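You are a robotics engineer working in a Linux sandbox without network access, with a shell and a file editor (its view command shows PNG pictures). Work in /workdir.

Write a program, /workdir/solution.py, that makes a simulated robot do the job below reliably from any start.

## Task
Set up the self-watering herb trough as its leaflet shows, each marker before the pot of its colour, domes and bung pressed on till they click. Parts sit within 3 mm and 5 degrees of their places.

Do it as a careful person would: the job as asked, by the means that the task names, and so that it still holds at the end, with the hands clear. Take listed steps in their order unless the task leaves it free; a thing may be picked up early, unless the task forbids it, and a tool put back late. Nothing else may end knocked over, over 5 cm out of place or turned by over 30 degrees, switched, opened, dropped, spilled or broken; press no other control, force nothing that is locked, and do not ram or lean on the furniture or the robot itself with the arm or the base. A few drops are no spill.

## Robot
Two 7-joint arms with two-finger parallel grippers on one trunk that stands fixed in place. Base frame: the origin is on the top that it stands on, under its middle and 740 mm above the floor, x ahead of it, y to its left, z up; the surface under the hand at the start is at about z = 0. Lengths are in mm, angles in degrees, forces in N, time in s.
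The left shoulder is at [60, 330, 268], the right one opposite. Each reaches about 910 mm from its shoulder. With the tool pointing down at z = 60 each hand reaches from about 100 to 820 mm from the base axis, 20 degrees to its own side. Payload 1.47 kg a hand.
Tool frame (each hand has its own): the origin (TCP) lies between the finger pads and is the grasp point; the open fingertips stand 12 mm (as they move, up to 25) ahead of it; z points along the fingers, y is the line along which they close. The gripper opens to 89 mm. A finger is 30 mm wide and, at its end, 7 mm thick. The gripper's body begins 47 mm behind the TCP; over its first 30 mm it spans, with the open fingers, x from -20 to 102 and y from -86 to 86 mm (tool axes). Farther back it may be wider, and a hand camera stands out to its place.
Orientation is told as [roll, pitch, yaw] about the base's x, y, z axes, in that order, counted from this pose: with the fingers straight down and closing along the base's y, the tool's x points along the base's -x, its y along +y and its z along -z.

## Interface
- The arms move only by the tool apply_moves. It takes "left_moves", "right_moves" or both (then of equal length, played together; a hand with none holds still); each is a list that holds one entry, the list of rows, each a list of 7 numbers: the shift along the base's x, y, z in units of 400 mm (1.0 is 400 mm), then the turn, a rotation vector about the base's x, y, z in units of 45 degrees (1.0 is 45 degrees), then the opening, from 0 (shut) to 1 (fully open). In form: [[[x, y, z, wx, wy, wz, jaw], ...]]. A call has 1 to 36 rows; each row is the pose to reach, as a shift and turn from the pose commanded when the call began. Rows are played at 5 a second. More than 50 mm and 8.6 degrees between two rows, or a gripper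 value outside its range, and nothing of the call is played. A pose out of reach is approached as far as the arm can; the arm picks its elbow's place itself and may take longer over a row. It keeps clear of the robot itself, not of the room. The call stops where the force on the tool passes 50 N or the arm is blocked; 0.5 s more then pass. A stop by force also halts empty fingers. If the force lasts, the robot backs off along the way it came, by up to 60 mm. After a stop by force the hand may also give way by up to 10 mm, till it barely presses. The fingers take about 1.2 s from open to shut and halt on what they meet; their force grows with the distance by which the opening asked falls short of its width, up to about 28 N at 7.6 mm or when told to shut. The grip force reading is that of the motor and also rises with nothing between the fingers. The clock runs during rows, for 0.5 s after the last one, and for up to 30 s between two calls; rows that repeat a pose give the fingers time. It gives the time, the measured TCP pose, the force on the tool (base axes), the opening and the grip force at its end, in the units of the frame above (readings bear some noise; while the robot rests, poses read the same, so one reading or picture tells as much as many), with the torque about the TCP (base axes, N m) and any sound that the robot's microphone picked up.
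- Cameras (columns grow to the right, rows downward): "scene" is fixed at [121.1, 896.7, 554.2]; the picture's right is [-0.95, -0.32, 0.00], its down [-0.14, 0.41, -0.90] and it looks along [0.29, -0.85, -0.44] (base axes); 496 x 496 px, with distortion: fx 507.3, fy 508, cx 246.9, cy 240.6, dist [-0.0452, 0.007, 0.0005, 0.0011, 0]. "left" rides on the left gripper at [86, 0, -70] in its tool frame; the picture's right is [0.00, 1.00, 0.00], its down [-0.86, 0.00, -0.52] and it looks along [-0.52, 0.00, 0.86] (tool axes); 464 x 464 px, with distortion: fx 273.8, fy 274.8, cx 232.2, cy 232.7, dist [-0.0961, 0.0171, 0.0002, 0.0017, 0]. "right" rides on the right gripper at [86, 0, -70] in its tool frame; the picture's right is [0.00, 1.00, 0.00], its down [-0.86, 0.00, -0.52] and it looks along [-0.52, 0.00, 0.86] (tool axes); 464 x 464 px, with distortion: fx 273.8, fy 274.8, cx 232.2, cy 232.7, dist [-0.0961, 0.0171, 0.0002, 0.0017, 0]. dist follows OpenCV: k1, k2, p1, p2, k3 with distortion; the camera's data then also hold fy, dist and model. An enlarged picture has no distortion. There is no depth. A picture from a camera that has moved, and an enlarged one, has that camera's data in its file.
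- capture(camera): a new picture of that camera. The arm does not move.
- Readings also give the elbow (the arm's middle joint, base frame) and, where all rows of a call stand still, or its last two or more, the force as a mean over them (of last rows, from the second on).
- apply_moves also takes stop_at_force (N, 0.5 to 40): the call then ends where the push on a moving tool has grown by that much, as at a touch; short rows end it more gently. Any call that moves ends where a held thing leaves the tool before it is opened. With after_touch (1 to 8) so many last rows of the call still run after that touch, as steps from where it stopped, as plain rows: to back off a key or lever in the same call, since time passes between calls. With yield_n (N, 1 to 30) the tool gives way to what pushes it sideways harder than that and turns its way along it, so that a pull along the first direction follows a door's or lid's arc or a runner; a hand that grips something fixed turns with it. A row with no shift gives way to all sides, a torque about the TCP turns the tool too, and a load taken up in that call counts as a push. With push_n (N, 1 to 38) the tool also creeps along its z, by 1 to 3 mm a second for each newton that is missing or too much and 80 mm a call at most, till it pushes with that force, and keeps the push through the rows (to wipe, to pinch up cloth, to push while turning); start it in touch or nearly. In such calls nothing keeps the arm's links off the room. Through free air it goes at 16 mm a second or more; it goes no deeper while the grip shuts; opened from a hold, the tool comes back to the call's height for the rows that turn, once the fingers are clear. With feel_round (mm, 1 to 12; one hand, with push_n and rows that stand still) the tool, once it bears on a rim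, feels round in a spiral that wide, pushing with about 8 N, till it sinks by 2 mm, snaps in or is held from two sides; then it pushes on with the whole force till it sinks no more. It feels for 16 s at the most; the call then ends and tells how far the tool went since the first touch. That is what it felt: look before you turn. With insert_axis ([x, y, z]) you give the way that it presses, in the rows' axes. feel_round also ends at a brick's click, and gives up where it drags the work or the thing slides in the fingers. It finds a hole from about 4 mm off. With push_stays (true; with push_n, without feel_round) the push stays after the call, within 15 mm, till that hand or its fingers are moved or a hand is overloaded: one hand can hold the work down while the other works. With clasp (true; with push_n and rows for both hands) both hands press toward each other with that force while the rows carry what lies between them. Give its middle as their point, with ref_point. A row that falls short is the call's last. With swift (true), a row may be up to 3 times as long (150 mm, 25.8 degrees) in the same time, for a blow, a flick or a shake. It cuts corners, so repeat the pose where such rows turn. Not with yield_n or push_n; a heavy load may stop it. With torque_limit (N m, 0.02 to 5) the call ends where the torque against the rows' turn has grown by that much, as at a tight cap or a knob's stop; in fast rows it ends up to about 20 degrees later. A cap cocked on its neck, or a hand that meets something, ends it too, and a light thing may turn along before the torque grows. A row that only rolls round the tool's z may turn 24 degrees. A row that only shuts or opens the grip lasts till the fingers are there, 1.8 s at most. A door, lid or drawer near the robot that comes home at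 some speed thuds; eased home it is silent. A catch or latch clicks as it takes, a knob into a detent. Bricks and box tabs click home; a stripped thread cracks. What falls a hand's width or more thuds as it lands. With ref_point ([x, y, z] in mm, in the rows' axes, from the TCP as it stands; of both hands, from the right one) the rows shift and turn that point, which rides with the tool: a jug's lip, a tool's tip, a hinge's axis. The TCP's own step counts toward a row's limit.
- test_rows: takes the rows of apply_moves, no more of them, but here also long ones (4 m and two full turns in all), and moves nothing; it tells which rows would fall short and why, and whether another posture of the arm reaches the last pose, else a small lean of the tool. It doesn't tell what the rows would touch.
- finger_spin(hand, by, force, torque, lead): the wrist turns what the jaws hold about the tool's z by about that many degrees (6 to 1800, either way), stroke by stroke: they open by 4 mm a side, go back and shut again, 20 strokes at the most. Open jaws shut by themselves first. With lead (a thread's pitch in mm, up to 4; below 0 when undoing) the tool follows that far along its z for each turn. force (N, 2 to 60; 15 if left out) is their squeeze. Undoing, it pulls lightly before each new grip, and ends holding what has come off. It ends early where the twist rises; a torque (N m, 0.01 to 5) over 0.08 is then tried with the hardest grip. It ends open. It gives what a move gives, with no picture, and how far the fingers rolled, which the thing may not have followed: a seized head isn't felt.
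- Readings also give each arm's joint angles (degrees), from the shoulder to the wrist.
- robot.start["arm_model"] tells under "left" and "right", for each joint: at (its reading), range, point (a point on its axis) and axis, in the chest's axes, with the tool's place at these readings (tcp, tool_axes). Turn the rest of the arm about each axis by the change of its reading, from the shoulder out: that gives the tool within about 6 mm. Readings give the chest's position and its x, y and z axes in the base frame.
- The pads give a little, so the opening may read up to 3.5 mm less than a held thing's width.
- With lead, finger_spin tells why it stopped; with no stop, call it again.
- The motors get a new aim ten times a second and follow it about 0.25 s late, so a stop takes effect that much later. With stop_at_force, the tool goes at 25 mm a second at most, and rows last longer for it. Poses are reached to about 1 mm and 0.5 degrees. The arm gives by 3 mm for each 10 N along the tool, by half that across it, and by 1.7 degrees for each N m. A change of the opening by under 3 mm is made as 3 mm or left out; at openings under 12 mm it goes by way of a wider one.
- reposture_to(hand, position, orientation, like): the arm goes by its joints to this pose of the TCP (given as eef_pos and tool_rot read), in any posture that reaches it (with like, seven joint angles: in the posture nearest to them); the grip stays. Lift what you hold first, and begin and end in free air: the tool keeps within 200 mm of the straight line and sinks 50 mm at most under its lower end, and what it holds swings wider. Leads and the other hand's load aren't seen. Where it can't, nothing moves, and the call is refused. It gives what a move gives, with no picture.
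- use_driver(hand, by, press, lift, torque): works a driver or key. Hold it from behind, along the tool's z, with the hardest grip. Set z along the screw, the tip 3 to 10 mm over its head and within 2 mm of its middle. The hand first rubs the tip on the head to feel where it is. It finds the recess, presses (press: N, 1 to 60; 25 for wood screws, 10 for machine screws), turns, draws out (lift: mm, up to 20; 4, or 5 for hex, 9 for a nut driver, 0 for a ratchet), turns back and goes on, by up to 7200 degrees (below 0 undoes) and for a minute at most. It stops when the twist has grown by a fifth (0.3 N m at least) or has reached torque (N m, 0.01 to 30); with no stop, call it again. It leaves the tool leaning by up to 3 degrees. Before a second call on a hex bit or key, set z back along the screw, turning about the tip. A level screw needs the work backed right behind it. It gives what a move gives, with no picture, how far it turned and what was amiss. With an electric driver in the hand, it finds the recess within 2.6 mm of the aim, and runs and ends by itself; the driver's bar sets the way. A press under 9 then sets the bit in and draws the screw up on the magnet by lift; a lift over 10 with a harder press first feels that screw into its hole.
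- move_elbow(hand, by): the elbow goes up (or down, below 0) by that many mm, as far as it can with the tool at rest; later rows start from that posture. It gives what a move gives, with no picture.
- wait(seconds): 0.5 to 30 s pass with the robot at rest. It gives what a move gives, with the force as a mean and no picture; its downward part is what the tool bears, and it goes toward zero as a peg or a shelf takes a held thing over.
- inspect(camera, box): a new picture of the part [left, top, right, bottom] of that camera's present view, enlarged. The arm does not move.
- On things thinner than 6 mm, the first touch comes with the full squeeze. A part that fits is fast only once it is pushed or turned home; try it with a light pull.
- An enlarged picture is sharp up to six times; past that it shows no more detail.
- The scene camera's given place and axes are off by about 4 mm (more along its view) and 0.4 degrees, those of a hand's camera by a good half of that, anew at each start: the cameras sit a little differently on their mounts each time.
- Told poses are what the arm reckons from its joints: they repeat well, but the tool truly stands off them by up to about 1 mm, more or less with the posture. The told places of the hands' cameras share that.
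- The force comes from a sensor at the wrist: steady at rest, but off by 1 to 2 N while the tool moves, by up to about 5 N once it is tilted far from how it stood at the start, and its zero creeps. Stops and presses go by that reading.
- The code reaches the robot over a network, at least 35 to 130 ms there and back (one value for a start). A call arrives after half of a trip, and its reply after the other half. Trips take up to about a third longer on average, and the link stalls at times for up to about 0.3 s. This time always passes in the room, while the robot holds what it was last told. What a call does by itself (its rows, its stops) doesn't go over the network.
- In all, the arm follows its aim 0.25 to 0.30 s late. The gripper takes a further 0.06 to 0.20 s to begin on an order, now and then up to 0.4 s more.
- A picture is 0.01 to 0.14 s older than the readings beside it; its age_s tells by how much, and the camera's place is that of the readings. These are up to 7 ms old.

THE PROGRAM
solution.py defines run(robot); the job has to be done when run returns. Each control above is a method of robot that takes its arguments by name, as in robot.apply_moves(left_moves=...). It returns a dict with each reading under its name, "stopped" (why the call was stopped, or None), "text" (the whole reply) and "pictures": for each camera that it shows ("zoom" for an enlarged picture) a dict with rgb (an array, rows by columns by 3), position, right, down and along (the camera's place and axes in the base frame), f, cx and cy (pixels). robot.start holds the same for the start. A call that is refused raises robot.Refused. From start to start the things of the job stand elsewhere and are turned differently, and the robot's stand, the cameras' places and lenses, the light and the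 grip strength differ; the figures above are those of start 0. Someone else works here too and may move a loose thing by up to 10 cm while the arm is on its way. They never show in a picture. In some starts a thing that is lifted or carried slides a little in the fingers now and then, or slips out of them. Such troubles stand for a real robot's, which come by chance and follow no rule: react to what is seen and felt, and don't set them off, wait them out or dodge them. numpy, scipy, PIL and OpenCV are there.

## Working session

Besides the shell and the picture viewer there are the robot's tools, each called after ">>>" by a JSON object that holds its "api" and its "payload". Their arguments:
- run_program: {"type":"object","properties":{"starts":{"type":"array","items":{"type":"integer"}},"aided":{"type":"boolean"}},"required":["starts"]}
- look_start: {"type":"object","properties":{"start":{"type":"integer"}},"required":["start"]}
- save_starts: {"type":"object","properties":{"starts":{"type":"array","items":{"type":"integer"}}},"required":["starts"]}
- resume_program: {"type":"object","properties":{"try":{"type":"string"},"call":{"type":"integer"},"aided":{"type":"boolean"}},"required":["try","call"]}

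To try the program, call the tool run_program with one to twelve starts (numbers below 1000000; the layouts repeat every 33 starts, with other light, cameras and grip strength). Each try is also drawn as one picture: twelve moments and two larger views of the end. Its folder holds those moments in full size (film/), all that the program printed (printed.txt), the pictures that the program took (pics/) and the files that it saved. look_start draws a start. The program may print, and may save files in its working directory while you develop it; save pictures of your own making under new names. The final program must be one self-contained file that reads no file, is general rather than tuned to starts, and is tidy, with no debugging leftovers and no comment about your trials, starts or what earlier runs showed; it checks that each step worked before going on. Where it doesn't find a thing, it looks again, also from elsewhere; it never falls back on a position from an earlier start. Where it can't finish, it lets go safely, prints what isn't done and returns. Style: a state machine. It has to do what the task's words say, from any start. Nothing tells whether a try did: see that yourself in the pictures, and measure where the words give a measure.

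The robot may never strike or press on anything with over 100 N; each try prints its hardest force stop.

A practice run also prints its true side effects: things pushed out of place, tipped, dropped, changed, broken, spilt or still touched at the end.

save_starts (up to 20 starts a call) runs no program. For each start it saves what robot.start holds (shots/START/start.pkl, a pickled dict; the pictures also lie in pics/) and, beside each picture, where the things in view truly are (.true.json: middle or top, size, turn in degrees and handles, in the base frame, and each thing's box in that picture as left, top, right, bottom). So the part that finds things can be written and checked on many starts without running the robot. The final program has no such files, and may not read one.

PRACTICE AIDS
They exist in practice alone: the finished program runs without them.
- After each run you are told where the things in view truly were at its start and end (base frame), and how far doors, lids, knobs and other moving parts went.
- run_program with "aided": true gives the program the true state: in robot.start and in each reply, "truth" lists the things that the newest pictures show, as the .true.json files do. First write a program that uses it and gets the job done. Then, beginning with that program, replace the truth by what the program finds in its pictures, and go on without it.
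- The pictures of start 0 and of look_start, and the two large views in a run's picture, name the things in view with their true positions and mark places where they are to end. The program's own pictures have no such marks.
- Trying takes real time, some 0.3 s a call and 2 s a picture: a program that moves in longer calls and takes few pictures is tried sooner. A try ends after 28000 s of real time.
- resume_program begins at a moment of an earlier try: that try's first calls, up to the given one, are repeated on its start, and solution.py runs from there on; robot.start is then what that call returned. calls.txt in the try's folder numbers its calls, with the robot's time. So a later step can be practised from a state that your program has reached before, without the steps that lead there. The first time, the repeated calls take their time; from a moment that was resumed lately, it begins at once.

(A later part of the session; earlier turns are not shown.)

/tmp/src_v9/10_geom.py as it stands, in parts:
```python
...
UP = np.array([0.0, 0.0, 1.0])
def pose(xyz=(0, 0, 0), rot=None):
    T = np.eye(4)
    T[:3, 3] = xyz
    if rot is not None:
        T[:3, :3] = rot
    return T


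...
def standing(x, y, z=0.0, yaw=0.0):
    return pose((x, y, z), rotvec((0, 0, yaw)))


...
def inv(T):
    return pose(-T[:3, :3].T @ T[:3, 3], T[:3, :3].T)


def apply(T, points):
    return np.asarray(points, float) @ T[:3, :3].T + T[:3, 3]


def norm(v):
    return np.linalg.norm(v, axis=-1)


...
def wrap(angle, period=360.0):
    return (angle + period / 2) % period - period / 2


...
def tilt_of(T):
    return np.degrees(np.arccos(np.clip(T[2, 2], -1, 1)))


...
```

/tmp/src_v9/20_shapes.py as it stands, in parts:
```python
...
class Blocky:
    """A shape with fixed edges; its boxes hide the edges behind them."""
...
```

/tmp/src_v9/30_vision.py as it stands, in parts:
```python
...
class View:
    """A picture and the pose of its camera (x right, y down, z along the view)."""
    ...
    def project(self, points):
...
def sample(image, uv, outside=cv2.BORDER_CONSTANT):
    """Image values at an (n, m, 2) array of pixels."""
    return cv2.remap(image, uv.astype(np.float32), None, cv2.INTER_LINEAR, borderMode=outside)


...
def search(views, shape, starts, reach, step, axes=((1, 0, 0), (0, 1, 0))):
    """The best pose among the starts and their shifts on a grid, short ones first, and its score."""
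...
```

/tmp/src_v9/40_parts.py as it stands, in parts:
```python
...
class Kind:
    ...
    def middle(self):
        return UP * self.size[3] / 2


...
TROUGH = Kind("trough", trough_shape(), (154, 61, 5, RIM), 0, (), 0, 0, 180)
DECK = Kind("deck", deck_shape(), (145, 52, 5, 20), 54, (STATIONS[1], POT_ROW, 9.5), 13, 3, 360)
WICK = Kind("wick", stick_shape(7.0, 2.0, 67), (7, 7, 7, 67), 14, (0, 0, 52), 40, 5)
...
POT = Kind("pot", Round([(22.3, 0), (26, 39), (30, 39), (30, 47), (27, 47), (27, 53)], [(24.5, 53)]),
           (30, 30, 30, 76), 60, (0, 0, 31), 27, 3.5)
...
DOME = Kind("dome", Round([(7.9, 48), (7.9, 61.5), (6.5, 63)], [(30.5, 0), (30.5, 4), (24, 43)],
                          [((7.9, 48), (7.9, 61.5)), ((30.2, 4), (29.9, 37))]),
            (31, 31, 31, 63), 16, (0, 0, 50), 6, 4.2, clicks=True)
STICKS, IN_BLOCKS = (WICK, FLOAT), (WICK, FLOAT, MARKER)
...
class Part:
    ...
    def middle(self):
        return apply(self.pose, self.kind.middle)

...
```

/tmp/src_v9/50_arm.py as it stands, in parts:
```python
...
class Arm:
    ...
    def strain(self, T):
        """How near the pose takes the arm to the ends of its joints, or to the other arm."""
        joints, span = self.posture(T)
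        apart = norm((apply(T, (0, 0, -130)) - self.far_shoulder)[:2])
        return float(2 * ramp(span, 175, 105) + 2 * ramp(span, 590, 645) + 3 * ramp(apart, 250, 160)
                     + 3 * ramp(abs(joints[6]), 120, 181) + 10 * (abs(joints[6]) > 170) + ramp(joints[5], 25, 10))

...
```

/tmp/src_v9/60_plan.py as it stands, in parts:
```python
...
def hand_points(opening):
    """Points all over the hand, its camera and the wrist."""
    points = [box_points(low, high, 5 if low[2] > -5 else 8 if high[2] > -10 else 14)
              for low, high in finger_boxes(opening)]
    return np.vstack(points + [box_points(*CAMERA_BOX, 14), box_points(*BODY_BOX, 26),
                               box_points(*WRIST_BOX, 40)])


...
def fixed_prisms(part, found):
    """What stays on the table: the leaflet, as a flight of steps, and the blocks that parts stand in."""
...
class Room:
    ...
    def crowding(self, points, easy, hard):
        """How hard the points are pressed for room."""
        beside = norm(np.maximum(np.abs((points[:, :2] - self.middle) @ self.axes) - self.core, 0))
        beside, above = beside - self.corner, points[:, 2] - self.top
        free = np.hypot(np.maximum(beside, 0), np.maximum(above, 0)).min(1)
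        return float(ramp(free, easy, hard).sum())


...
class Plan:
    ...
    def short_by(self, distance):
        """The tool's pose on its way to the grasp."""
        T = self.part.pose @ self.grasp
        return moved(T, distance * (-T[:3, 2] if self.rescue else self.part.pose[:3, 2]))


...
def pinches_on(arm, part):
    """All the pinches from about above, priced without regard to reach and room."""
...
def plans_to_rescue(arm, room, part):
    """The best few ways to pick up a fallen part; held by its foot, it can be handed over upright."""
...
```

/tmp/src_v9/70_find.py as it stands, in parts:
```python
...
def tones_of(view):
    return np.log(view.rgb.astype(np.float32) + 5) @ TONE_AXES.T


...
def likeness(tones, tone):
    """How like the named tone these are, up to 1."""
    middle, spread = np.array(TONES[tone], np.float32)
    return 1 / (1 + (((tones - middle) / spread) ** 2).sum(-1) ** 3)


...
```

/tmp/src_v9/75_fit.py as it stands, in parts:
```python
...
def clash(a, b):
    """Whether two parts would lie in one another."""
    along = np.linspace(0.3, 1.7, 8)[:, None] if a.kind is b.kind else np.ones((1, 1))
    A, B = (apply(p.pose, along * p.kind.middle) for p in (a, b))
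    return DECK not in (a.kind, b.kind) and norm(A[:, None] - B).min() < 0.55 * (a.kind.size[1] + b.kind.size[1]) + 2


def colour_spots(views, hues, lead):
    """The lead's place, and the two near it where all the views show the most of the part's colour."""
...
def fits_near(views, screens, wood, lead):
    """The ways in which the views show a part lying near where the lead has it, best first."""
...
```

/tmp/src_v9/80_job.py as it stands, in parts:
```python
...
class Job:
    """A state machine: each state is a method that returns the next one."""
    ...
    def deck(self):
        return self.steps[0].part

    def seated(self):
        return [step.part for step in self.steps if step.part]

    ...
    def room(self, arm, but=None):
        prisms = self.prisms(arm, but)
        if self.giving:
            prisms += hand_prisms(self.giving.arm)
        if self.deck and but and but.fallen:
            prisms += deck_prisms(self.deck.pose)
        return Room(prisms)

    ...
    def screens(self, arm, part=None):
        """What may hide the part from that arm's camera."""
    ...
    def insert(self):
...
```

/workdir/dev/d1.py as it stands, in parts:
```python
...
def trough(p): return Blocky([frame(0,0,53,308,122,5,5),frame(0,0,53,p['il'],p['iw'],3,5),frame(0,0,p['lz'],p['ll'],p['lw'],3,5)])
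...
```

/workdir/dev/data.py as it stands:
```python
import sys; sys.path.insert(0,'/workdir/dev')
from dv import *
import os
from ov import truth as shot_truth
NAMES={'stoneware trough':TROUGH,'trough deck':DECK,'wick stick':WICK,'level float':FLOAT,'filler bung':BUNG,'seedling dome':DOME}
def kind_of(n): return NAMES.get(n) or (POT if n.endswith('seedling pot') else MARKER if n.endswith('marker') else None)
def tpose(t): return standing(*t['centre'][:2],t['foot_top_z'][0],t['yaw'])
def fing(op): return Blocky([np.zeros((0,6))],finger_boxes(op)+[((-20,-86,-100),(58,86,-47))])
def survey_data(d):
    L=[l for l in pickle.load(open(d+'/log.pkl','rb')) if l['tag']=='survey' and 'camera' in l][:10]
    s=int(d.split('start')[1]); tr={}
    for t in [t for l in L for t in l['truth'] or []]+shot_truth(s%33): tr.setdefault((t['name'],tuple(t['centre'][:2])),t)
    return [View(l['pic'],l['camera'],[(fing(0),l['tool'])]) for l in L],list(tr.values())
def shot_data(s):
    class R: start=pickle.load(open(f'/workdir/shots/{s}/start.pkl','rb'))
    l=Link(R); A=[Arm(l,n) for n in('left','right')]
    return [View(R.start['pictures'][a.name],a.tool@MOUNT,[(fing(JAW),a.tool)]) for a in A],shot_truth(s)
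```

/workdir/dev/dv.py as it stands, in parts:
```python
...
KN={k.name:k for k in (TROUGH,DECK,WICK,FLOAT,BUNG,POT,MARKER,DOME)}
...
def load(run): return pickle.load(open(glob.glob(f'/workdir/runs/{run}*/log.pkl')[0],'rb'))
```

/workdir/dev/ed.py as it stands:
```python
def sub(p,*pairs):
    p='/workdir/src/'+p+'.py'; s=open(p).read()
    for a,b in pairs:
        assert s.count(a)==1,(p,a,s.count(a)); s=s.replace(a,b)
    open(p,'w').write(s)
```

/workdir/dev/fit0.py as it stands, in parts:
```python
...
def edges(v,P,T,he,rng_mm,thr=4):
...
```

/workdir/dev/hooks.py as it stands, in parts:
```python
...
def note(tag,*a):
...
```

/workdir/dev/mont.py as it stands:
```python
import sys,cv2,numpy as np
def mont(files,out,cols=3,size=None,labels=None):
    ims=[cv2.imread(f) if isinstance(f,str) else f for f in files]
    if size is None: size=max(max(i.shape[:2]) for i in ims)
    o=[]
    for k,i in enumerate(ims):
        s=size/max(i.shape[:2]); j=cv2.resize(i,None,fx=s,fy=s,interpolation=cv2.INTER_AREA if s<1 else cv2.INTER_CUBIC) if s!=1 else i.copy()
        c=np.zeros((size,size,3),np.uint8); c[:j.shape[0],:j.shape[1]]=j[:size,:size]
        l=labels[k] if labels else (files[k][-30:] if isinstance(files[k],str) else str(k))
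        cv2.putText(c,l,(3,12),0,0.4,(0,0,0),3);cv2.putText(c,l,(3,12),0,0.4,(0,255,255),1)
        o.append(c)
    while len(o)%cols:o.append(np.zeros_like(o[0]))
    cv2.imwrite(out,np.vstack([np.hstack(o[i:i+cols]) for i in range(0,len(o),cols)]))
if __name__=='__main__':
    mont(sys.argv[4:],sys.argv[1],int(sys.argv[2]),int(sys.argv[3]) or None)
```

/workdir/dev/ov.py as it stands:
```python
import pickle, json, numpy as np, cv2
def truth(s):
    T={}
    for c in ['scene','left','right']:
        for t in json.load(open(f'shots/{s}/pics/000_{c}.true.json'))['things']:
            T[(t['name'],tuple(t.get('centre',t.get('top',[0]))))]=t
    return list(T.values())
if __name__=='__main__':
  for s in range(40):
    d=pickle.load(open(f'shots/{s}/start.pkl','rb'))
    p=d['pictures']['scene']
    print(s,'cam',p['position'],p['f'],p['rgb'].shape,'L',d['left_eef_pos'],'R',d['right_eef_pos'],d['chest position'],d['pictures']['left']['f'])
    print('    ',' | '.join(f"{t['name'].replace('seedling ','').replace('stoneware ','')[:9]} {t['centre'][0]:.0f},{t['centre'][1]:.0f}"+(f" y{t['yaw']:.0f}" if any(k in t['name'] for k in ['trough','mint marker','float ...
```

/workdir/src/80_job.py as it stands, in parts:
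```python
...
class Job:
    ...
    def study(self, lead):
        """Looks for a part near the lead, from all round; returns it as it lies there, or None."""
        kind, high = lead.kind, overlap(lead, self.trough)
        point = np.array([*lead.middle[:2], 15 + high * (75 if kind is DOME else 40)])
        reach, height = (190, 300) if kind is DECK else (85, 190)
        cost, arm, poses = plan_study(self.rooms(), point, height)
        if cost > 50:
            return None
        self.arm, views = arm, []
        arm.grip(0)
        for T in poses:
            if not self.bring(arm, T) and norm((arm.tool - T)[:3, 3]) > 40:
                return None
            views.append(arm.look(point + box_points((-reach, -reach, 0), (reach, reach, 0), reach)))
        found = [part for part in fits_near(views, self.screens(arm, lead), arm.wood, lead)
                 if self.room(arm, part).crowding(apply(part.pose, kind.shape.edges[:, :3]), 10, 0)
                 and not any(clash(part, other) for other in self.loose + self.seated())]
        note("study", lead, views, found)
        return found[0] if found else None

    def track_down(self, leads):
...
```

View /tmp/a.png

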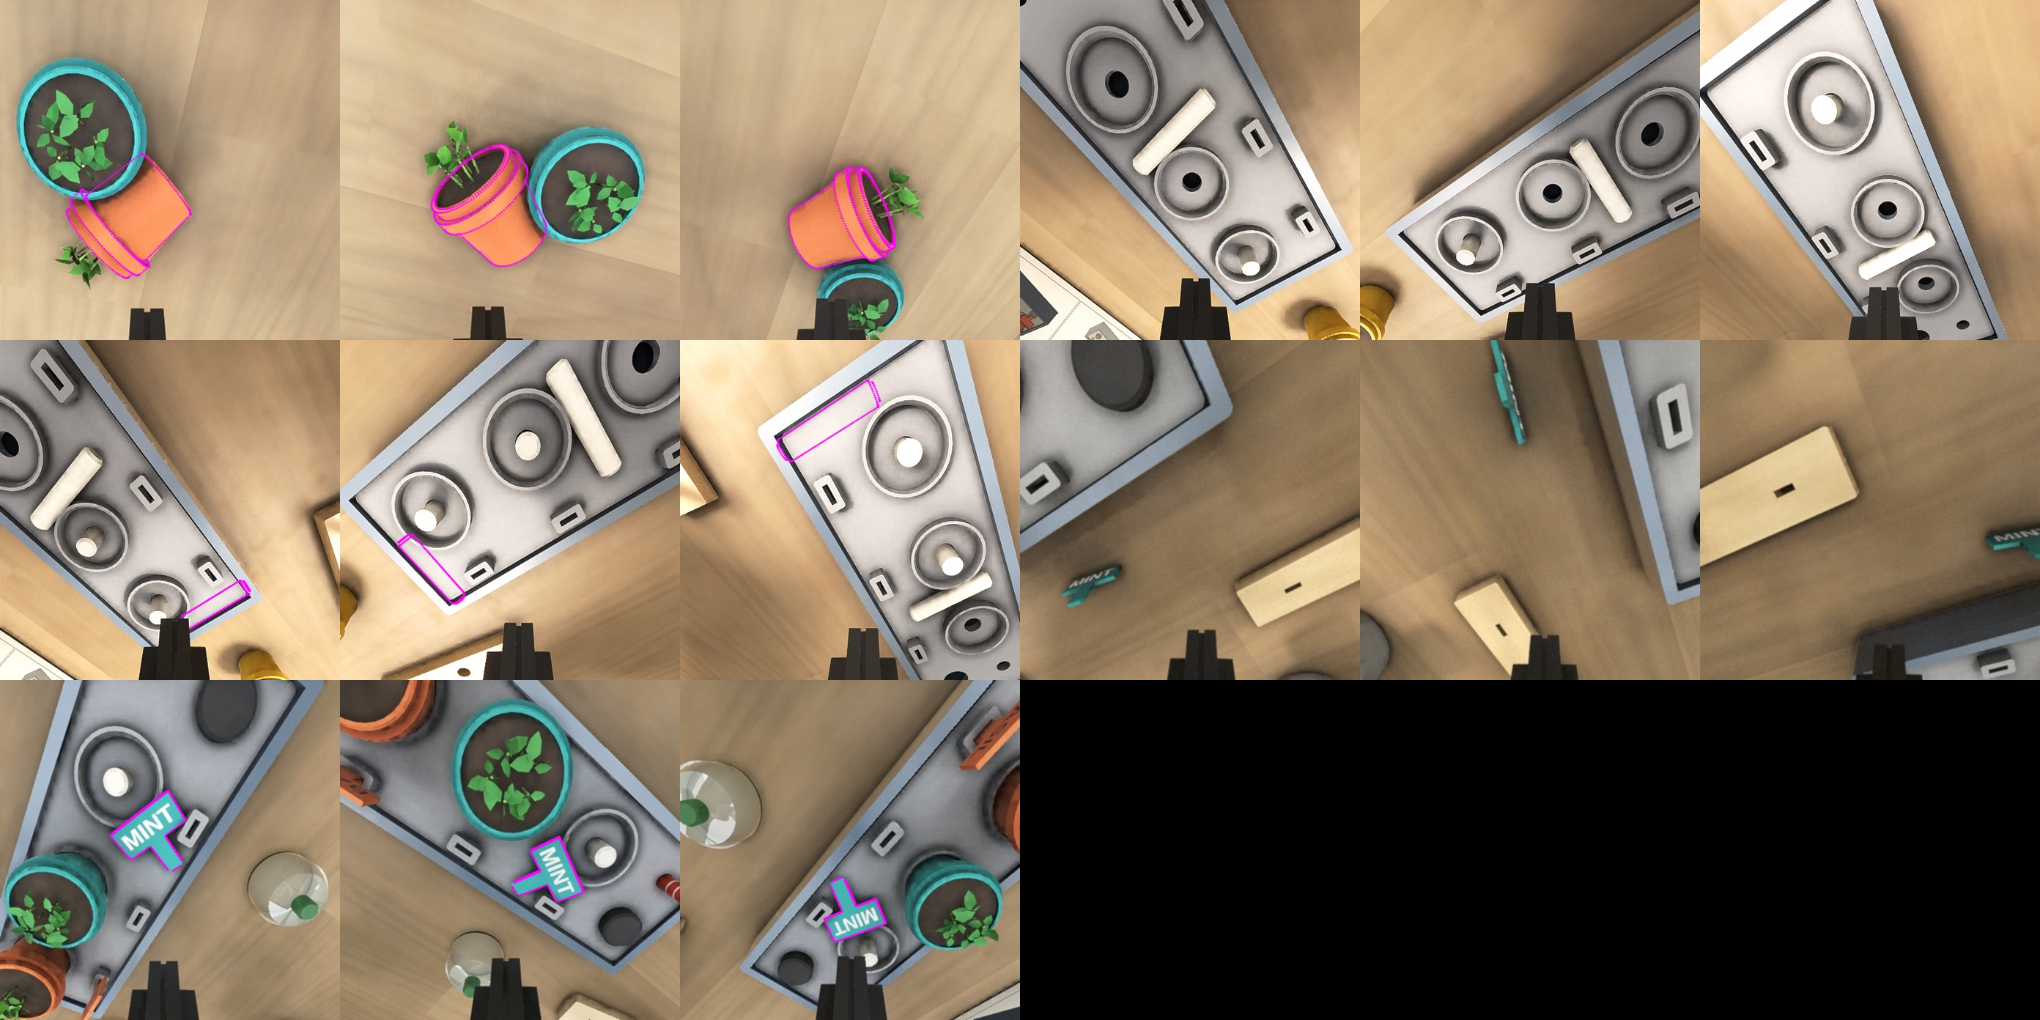

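```bash
cd /workdir; cat dev/fall.py | head -40; cat /tmp/t7.py | head -60; cat dev/ed.py dev/build.sh
```

```text
import sys,time; sys.path.insert(0,'/workdir/dev')
import dv
from data import *
dv.note=lambda *a:None
def load_drop(r):
    D=pickle.load(open(f'/workdir/runs/{r}/drop.pkl','rb'))
    D['views']=[View(l['pic'],l['camera'],[(fing(0),l['tool'])]) for l in D['survey']]
    D['firstviews']=[View(l['pic'],l['camera'],[(fing(0),l['tool'])]) for l in D['first']]
    D['close']=[(t,[View(p,c,[(fing(0),T)]) for p,c,T,_ in V],V[1][3]) for t,V in D['close']]
    return D
FEET=np.array([(60,330),(60,-330),(0,0)])
def tone_of(n): return next((h for h in HERBS if h in n),None) or kind_of(n).name
def like(tones,tone):
    m,s=np.array(TONES[tone],np.float32); off=(((tones-m)/s)**2).sum(-1); return 1/(1+off**3)
import sys; sys.path.insert(0,"/workdir/dev")
from fall import *
# every fit, labelled true/false
out=[]; cur=[]
dv.note=lambda tag,*a: cur.append(a) if tag=='fit' else None
def go(tag,V,wood,lead,tr):
    cur.clear(); c=time.time(); fits_near(V,[],wood,lead); k=lead.kind
    tt=[t for t in tr if kind_of(t['name']) is k and lead.herb in t['name']]
    T_,F_=[],[]
    for _,T,e,h,low in cur:
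        if low<=-4: continue
        m=apply(T,k.middle); d=min([norm(m-t['centre']) for t in tt]+[999])
        t=min(tt,key=lambda t:norm(m-t['centre'])) if tt else None
        dt=t and (abs(abs(tilt_of(T)-90)-abs(t['tilt']-90)) if k in STICKS else abs(tilt_of(T)-t['tilt']))
        (T_ if d<5 and dt<7 else F_ if d>25 else []).append((round(e*(.5+h),2),round(e,2),round(h,2),m.round(),round(tilt_of(T))))
    near=min([norm((lead.middle-t['centre'])[:2]) for t in tt]+[999])
    print(tag,k.name,f'near {near:.0f}','T',max(T_,key=lambda x:x[0])[:3] if T_ else None,'F',max(F_,key=lambda x:x[0]) if F_ else None,round(time.time()-c),flush=True)
rng=np.random.default_rng(1)
if sys.argv[1]=='a':
  for r in ['027_start0','027_start1','027_start3']:
    D=load_drop(r); wood=np.median([wood_in(v) for v in D['views']],0)
    for i,(t0,V,tr) in enumerate(D['close']):
        k=kind_of(t0['name']); herb=next((h for h in HERBS if h in t0['name']),'')
        t=min([t for t in tr if t['name']==t0['name']],key=lambda t:norm(np.array(t['centre'])-t0['centre']))
        if k is not DECK: go(f"{r[-1]}.{i} t{t['tilt']}",V,wood,Part(k,standing(*(np.array(t['centre'][:2])+rng.uniform(-1,1,2)*55)),herb),tr)
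else:
  for l in load('033_start32'):
    if l['tag']=='study' and l['n'] in (3,12,23,50,67,104,114,117,28):
        V=[View(p,c,[(Blocky([],[(a-.3,b+.3) for a,b in s]),t) for s,t in sc]) for p,c,sc in l['views']]; mid=apply(l['lead'],KN[l['kind']].middle)
        for k,herb in ((WICK,''),(FLOAT,''),(BUNG,''),(POT,'mint'),(MARKER,'basil'),(DOME,'')):
            if k.name==l['kind'] or l['n'] in (3,12,50,114): go(f"#{l['n']}",V,l['wood'],Part(k,standing(*mid[:2]),herb),l['truth'])
def sub(p,*pairs):
    p='/workdir/src/'+p+'.py'; s=open(p).read()
    for a,b in pairs:
        assert s.count(a)==1,(p,a,s.count(a)); s=s.replace(a,b)
    open(p,'w').write(s)
#!/bin/bash
# usage: build.sh AIDED VERBOSE [extra.py]
cd /workdir; cat src/[0-9]*.py > solution.py
echo -e "\nAIDED=$1; VERBOSE=$2; TAILPAD=0" >> solution.py; cat dev/hooks.py $3 >> solution.py; python -m py_compile solution.py
```

```bash
cd /workdir; cat dev/dv.py dev/data.py | head -70; nproc; free -m | head -2
```

```text
"""dev helpers on top of the sources"""
import sys,pickle,glob,json
sys.path.insert(0,'/workdir/dev')
for f in sorted(glob.glob('/workdir/src/[0-9]*.py')): exec(compile(open(f).read(),f,'exec'))
from mont import mont
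from scipy.optimize import least_squares
np.set_printoptions(precision=2,suppress=True,linewidth=200)
_a=np.radians(31.12); NOM=pose((85.6,0,-69.8),np.array([[0,1,0],[-np.cos(_a),0,-np.sin(_a)],[-np.sin(_a),0,np.cos(_a)]]).T)
def told(p):
    u,s,vt=np.linalg.svd(np.array([p['right'],p['down'],p['along']]).T); return pose(p['position'],u@vt)
def draw(v,items,s=2,crop=None):
    im=cv2.resize(np.ascontiguousarray(v.rgb[:,:,::-1]),None,fx=s,fy=s,interpolation=cv2.INTER_CUBIC)
    for sh,T in items:
        for u in v.trace(sh,T)[1]: cv2.circle(im,tuple(int(x) for x in ((u+.5)*s-.5)*8),7,(255,0,255),-1,cv2.LINE_AA,3)
    return im
def fitdims(make,par,obs,reaches=(1.5,1,.7,.5,.4),free=None,loose=(9,9,9,5,5,5),pdof=range(6)):
    """obs: list of [views,T]; jointly fits dims and the poses"""
    free=free or list(par); par=dict(par); pdof=list(pdof)
    for reach in reaches:
        sh=make(par); A=[];B=[]
        for oi,(views,T) in enumerate(obs):
            for v in views:
                eye=apply(inv(T),v.eye); e0=sh.outline(eye)
                pts,uv,n=v.trace(sh,T)
                if len(pts)<10: continue
                loc=apply(inv(T),pts); sc=np.median(v.scale(pts))
                off,ok=nearest_edges(v,uv,n,max(1.2,reach*sc))
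                pull=np.stack([((v.project(pts+.1*a)-uv)*n).sum(1)*10 for a in np.eye(3)],1)
                J=np.zeros((len(pts),len(free)+6*len(obs)))
                from scipy.spatial import cKDTree
                for k,name in enumerate(free):
                    p2=dict(par);p2[name]+=.002; e2=make(p2).outline(eye)[:,:3]
                    d,i=cKDTree(e2).query(loc); D=(e2[i]-loc)/.002; D[d>.01]=0
                    J[:,k]=((D@T[:3,:3].T)*pull).sum(1)
                J[:,len(free)+6*oi:len(free)+6*oi+6]=np.c_[pull,np.cross(pts-T[:3,3],pull)*np.pi/180]*np.isin(np.arange(6),pdof)
                A.append(J[ok]/sc);B.append(off[ok]/sc)
        A=np.vstack(A);B=np.concatenate(B);x=np.zeros(A.shape[1])
        for _ in range(8):
            w=1/(1+((B-A@x)/(.25*reach))**2); x=np.linalg.solve((A.T*w)@A+.05*np.eye(len(x)),(A.T*w)@B)
        for k,name in enumerate(free): par[name]+=x[k]
        for oi,o in enumerate(obs): d=x[len(free)+6*oi:][:6]; o[1]=moved(o[1],d[:3],d[3:])
    print({k:round(float(v),2) for k,v in par.items()},'med',np.median(np.abs(B-A@x)).round(3))
    return par
KN={k.name:k for k in (TROUGH,DECK,WICK,FLOAT,BUNG,POT,MARKER,DOME)}
def views_of(l): return [View(p,c,[(KN[s].shape if isinstance(s,str) else Blocky([np.zeros((0,6))],[(a-.3,b+.3) for a,b in s]),t) for s,t in sc]) for p,c,sc in l['views']]
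def load(run): return pickle.load(open(glob.glob(f'/workdir/runs/{run}*/log.pkl')[0],'rb'))
import sys; sys.path.insert(0,'/workdir/dev')
from dv import *
import os
from ov import truth as shot_truth
NAMES={'stoneware trough':TROUGH,'trough deck':DECK,'wick stick':WICK,'level float':FLOAT,'filler bung':BUNG,'seedling dome':DOME}
def kind_of(n): return NAMES.get(n) or (POT if n.endswith('seedling pot') else MARKER if n.endswith('marker') else None)
def tpose(t): return standing(*t['centre'][:2],t['foot_top_z'][0],t['yaw'])
def fing(op): return Blocky([np.zeros((0,6))],finger_boxes(op)+[((-20,-86,-100),(58,86,-47))])
def survey_data(d):
    L=[l for l in pickle.load(open(d+'/log.pkl','rb')) if l['tag']=='survey' and 'camera' in l][:10]
    s=int(d.split('start')[1]); tr={}
    for t in [t for l in L for t in l['truth'] or []]+shot_truth(s%33): tr.setdefault((t['name'],tuple(t['centre'][:2])),t)
    return [View(l['pic'],l['camera'],[(fing(0),l['tool'])]) for l in L],list(tr.values())
def shot_data(s):
    class R: start=pickle.load(open(f'/workdir/shots/{s}/start.pkl','rb'))
    l=Link(R); A=[Arm(l,n) for n in('left','right')]
    return [View(R.start['pictures'][a.name],a.tool@MOUNT,[(fing(JAW),a.tool)]) for a in A],shot_truth(s)
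2
               total        used        free      shared  buff/cache   available
Mem:            3984         367        3581          13         281        3617
```

```bash
cd /workdir; cat > dev/bench.py <<'EOF'
# usage: bench.py make | bench.py k n [filter]  -> part k of n of the study benchmark
import sys; sys.path.insert(0,"/workdir/dev")
from fall import *
def cases():
    for r in sorted(glob.glob('runs/03[3-9]*')+glob.glob('runs/0[4-9]*')):
        if not os.path.exists(r+'/log.pkl'): continue
        for l in pickle.load(open(r+'/log.pkl','rb')):
            if l['tag']=='study' and l['truth']: yield os.path.basename(r),l
def job_of(run,l):
    start=int(run.split('start')[1])%33
    class R: pass
    R.start=pickle.load(open(f'shots/{start}/start.pkl','rb'))
    J=Job(R); k=KN[l['kind']]; st=shot_truth(start)
    tr=[t for t in l['truth']+st if t['name']=='stoneware trough'][0]
    J.trough=Part(TROUGH,standing(*tr['centre'][:2],0,-90+wrap(tr['yaw']+90,180)))
    if k is not DECK: J.steps[0].part=Part(DECK,J.trough.pose@J.steps[0].seat)
    P=[Part(kind_of(t['name']),tpose(t)) for t in st if kind_of(t['name']) in IN_BLOCKS]
    for p in P: J.fixtures+=fixed_prisms(p,P)
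    want=[]
    for t in l['truth']:
        kk=kind_of(t['name'])
        if not kk or kk is TROUGH or (kk is DECK and k is not DECK): continue
        upright=t['tilt']<10 or (kk in STICKS and t['tilt']>170)
        if kk is k and l['herb'] in t['name'] and not upright: want.append(t)
        elif upright and kk is not DECK:
            p=Part(kk,standing(*t['centre'][:2],t['centre'][2]-(31 if kk is DOME else 38 if kk is POT else kk.size[3]/2),t['yaw']))
            seat=[s for s in J.steps if s.kind is kk and J.deck and norm((J.deck.pose@s.seat-p.pose)[:3,3])<8]
            if seat: seat[0].part=p
            elif kk is k and l['herb'] in t['name'] and (kk not in IN_BLOCKS or t['centre'][2]-kk.size[3]/2<2) : want.append(t)
            else: J.loose.append(p)
    return J,want
def test(run,l,plan=True):
    J,want=job_of(run,l); k=KN[l['kind']]; lead=Part(k,l['lead'],l['herb']); arm=J.arms[0]; arm.wood=l['wood']
    V=[View(p,c,[(Blocky([],[(a-.3,b+.3) for a,b in s]),t) for s,t in sc]) for p,c,sc in l['views']]
    c=time.time(); part=J.make_out(V,arm,lead); s=f"{run} #{l['n']} {l['herb']}{k.name} {time.time()-c:.0f}s"
    t=min(want,key=lambda t:norm((lead.middle-t['centre'])[:2])) if want else None
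    if t: s+=f" true {t['centre']} t{t['tilt']} d{norm((lead.middle-t['centre'])[:2]):.0f}"
    if part is None: return s+(' MISS' if t and norm((lead.middle-t['centre'])[:2])<110 else ' none'),J,None
    e=min([norm(part.middle-t['centre']) for t in want]+[999]); s+=f" -> {part.middle.round()} t{tilt_of(part.pose):.0f} {'ok' if e<13 else 'FALSE'}"
    if plan and part.lying:
        J.loose.append(part); P=sorted((p for arm in J.arms for p in plans_to_rescue(arm,J.room(arm,part),part)),key=lambda p:p.cost)
        s+=f" c{P[0].cost:.0f} w{P[0].width}" if P and P[0].cost<100 else ' NOPLAN'
    return s,J,part
def get(run,n): return [l for l in load(run) if l['tag']=='study' and l['n']==n][0]
if __name__=='__main__':
    for i,(run,l) in enumerate(cases()):
        if i%int(sys.argv[2])==int(sys.argv[1]) and (len(sys.argv)<4 or re.search(sys.argv[3],f"{run} #{l['n']} {l['kind']}")): print(test(run,l)[0],flush=True)
EOF
cat > /tmp/e.py <<'EOF'
import sys; sys.path.insert(0,'/workdir/dev')
from ed import sub
sub('80_job',('''        found = [part for part in fits_near(views, self.screens(arm, lead), arm.wood, lead)
                 if self.room(arm, part).crowding(apply(part.pose, kind.shape.edges[:, :3]), 10, 0)
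                 and not any(clash(part, other) for other in self.loose + self.seated())]
        note("study", lead, views, found)
        return found[0] if found else None
''','''        part = self.make_out(views, arm, lead)
        note("study", lead, views, [part] if part else [])
        return part

    def make_out(self, views, arm, lead):
        """The best fit that rests on something and lies in nothing."""
        for part in fits_near(views, self.screens(arm, lead), arm.wood, lead):
            points = apply(part.pose, part.kind.shape.edges[:, :3])
            if (self.room(arm, part).crowding(points, 10, 0)
                    and not any(clash(part, other) for other in self.loose + self.seated())):
                return part
        return None
'''))
EOF
python3 /tmp/e.py
(OMP_NUM_THREADS=1 python3 dev/bench.py 0 2 > /tmp/b0.txt 2>&1 & OMP_NUM_THREADS=1 python3 dev/bench.py 1 2 > /tmp/b1.txt 2>&1; wait); sort /tmp/b0.txt /tmp/b1.txt > /tmp/bench_v9.txt; wc -l /tmp/bench_v9.txt; grep -c ' ok' /tmp/bench_v9.txt; grep -v ' ok c\| none\| ok$' /tmp/bench_v9.txt
```

```text
Still running in the background as job /tmp/bash_jobs.1000/c607a1539c7c (pid 32349).
```

```bash
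cd /workdir; wc -l /tmp/b0.txt /tmp/b1.txt; sort /tmp/b0.txt /tmp/b1.txt | grep -v ' ok c\| none\| ok$'; tail -qn1 /tmp/b0.txt /tmp/b1.txt
```

```text
  46 /tmp/b0.txt
  46 /tmp/b1.txt
  92 total
033_start32 #3 deck 17s -> [ 388. -174.   63.] t0 FALSE
034_start3 #114 dome 47s true [367.0, -568.0, 15.0] t173 d27 MISS
034_start3 #116 dome 53s true [367.0, -568.0, 15.0] t173 d6 MISS
034_start3 #20 wick 13s true [408.0, 265.0, 7.0] t90 d98 MISS
035_start0 #62 basilpot 8s true [546.0, 468.0, 29.0] t79 d16 -> [547. 468.  29.] t79 ok NOPLAN
035_start0 #63 basilpot 9s true [546.0, 468.0, 29.0] t79 d1 -> [547. 468.  29.] t79 ok NOPLAN
035_start0 #62 basilpot 8s true [546.0, 468.0, 29.0] t79 d16 -> [547. 468.  29.] t79 ok NOPLAN
035_start0 #63 basilpot 9s true [546.0, 468.0, 29.0] t79 d1 -> [547. 468.  29.] t79 ok NOPLAN
```

```bash
cat /tmp/bash_jobs.1000/c607a1539c7c/stdout
```

```text
121 /tmp/bench_v9.txt
73
033_start32 #3 deck 17s -> [ 388. -174.   63.] t0 FALSE
034_start3 #114 dome 47s true [367.0, -568.0, 15.0] t173 d27 MISS
034_start3 #116 dome 53s true [367.0, -568.0, 15.0] t173 d6 MISS
034_start3 #20 wick 13s true [408.0, 265.0, 7.0] t90 d98 MISS
035_start0 #62 basilpot 8s true [546.0, 468.0, 29.0] t79 d16 -> [547. 468.  29.] t79 ok NOPLAN
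035_start0 #63 basilpot 9s true [546.0, 468.0, 29.0] t79 d1 -> [547. 468.  29.] t79 ok NOPLAN
035_start0 #64 basilpot 8s true [546.0, 468.0, 29.0] t79 d1 -> [548. 468.  29.] t78 ok NOPLAN
035_start10 #74 mintmarker 77s true [311.0, -153.0, 55.0] t75 d26 -> [ 312. -153.   55.] t76 ok NOPLAN
035_start10 #75 mintmarker 81s true [311.0, -153.0, 55.0] t75 d0 -> [ 311. -153.   55.] t76 ok NOPLAN
035_start10 #76 mintmarker 71s true [311.0, -153.0, 55.0] t75 d0 -> [ 311. -153.   55.] t77 ok NOPLAN
035_start10 #77 mintmarker 78s true [311.0, -153.0, 55.0] t75 d0 -> [ 312. -153.   55.] t77 ok NOPLAN
035_start3 #17 wick 13s -> [325. 222.  47.] t90 FALSE NOPLAN
035_start8 #103 mintmarker 26s true [235.0, 88.0, 24.0] t180 d10 MISS
035_start8 #17 wick 12s true [348.0, 85.0, 55.0] t90 d46 MISS
035_start8 #26 wick 12s true [349.0, 85.0, 55.0] t90 d142 -> [369. 233.  47.] t88 FALSE NOPLAN
035_start8 #27 wick 14s true [349.0, 85.0, 55.0] t90 d82 -> [331. 235.  44.] t90 FALSE NOPLAN
035_start8 #28 wick 14s true [349.0, 85.0, 55.0] t90 d82 -> [328. 234.  46.] t87 FALSE NOPLAN
035_start8 #29 wick 14s true [349.0, 85.0, 55.0] t90 d82 -> [327. 235.  45.] t90 FALSE NOPLAN
```

```bash
cd /workdir; cat > /tmp/t9.py <<'EOF'
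import sys; sys.path.insert(0,"/workdir/dev")
from bench import *
l=get('035_start8',17); J,want=job_of('035_start8',l); lead=Part(WICK,l['lead'])
V=[View(p,c,[(Blocky([],[(a-.3,b+.3) for a,b in s]),t) for s,t in sc]) for p,c,sc in l['views']]
hues=[cv2.blur(likeness(tones_of(v)-l['wood'],'wick'),(7,7)) for v in V]
print(lead.middle,colour_spots(V,hues,lead),l['wood'])
for v in V:
    t=tones_of(v)-l['wood']; print([sample(t,v.project(np.array([[p]],float)))[0,0] for p in ((348,85,60),(325,115,48),(300,30,0),(250,100,0))])
cv2.imwrite('/tmp/a.png',np.hstack([h*255 for h in hues]))
dv.note=lambda tag,*a: print(tag,apply(a[1],a[0].middle),round(tilt_of(a[1])),np.round(a[2:],2))
fits_near(V,J.screens(J.arms[0],lead),l['wood'],lead)
EOF
python3 /tmp/t9.py | sort -t'[' -k3 -r | head -16
```

```text
[363.47 128.65 144.39] [array([363.47, 128.65]), array([323.47, 168.65]), array([379.47, 152.65])] [4.81 0.22 0.42]
fit [401.65 191.26  30.5 ] 51 [0.2  0.76 5.24]
[array([ 0.75, -0.22, -0.42], dtype=float32), array([ 0.41, -0.17, -0.36], dtype=float32), array([ 0.41, -0.18, -0.36], dtype=float32), array([ 0.25, -0.01, -0.01], dtype=float32)]
[array([ 0.72, -0.19, -0.35], dtype=float32), array([ 0.36, -0.18, -0.37], dtype=float32), array([-1.69, -0.2 , -0.38], dtype=float32), array([-0.02, -0.02, -0.03], dtype=float32)]
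[array([ 0.7 , -0.18, -0.36], dtype=float32), array([ 0.36, -0.18, -0.36], dtype=float32), array([-0.07, -0.18, -0.38], dtype=float32), array([ 0.23, -0.26, -0.48], dtype=float32)]
fit [328.58 198.21  52.78] 54 [ 0.31  1.   28.53]
fit [327.64 197.76  50.7 ] 71 [ 0.31  0.99 34.05]
fit [393.51 126.57  54.32] 29 [ 0.31  0.76 22.7 ]
fit [327.58 197.67  50.72] 109 [ 0.3   0.99 33.72]
fit [364.29 160.05  52.63] 67 [ 0.27  1.   33.88]
fit [393.85 174.22  54.06] 74 [ 0.26  0.89 38.7 ]
fit [338.64 127.93  86.38] 20 [ 0.25  0.93 53.18]
fit [362.18 158.67  55.95] 59 [ 0.24  1.   33.92]
fit [362.18 158.67  55.95] 59 [ 0.24  1.   33.92]
fit [325.06 199.21  48.63] 72 [ 0.24  0.99 32.29]
fit [356.79 149.89  68.94] 38 [ 0.24  0.96 39.34][ WARN:0@0.635] global loadsave.cpp:1063 imwrite_ Unsupported depth image for selected encoder is fallbacked to CV_8U.
```

View /tmp/a.png

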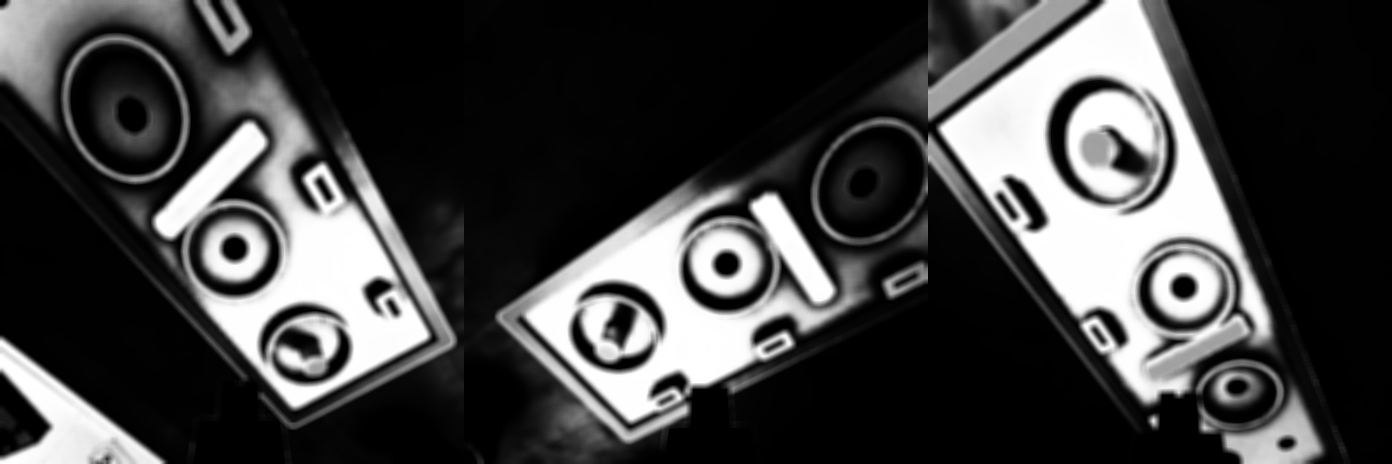

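```bash
cd /workdir; cat > /tmp/t10.py <<'EOF'
import sys; sys.path.insert(0,"/workdir/dev")
from bench import *
run,n=sys.argv[1],int(sys.argv[2])
l=get(run,n); J,want=job_of(run,l); k=KN[l['kind']]; part=Part(k,l['found'][0],l['herb'],True); J.loose.append(part)
print('in deck frame',inv(J.deck.pose)@part.pose)
res={}
for arm in J.arms:
    room=J.room(arm,part)
    for p in pinches_on(arm,part):
        T=p.short_by(0)
        if arm.strain(T)>50: continue
        pts=apply(T,hand_points(p.spread)-3.5*UP)
        b=norm(np.maximum(np.abs((pts[:,:2]-room.middle)@room.axes)-room.core,0))-room.corner; a=pts[:,2]-room.top
        sd=np.where((b>0)&(a>0),np.hypot(b,a),np.maximum(a,b)).min(1)
        if sd.min()>res.get(p.width,(-99,))[0]: res[p.width]=(round(sd.min(),1),round(p.cost,1),p.spread,p.hands_over,(inv(J.deck.pose)@pose((*room.middle[sd.argmin(),0],room.top[sd.argmin(),0])))[:3,3],round(180-tilt_of(T)))
for w,r in res.items(): print(w,r)
EOF
python3 /tmp/t10.py 035_start10 74;  python3 /tmp/t10.py 035_start0 62
```

```text
in deck frame [[ -0.9   -0.07   0.43  24.73]
 [  0.43  -0.22   0.87 -45.64]
 [  0.03   0.97   0.23   9.88]
 [  0.     0.     0.     1.  ]]
12 (np.float64(-2.0), np.float64(4.3), 23, np.True_, array([ 54., -40.,  20.]), 30)
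46 (np.float64(0.2), np.float64(17.3), 52, False, array([74.87, -1.16, 18.  ]), 40)
48 (np.float64(0.0), np.float64(11.3), 59, False, array([  0. , -56.9,  13. ]), 13)
in deck frame [[  -0.63    0.15   -0.77 -416.45]
 [  -0.78   -0.13    0.61  175.45]
 [  -0.      0.98    0.2   -18.13]
 [   0.      0.      0.      1.  ]]
49.5 (np.float64(-10.0), np.float64(13.8), 60.5, np.False_, array([-396.92,  221.11,   13.  ]), 40)
60 (np.float64(0.0), np.float64(16.5), 66, False, array([  9.78, 929.31, 960.  ]), 36)
```

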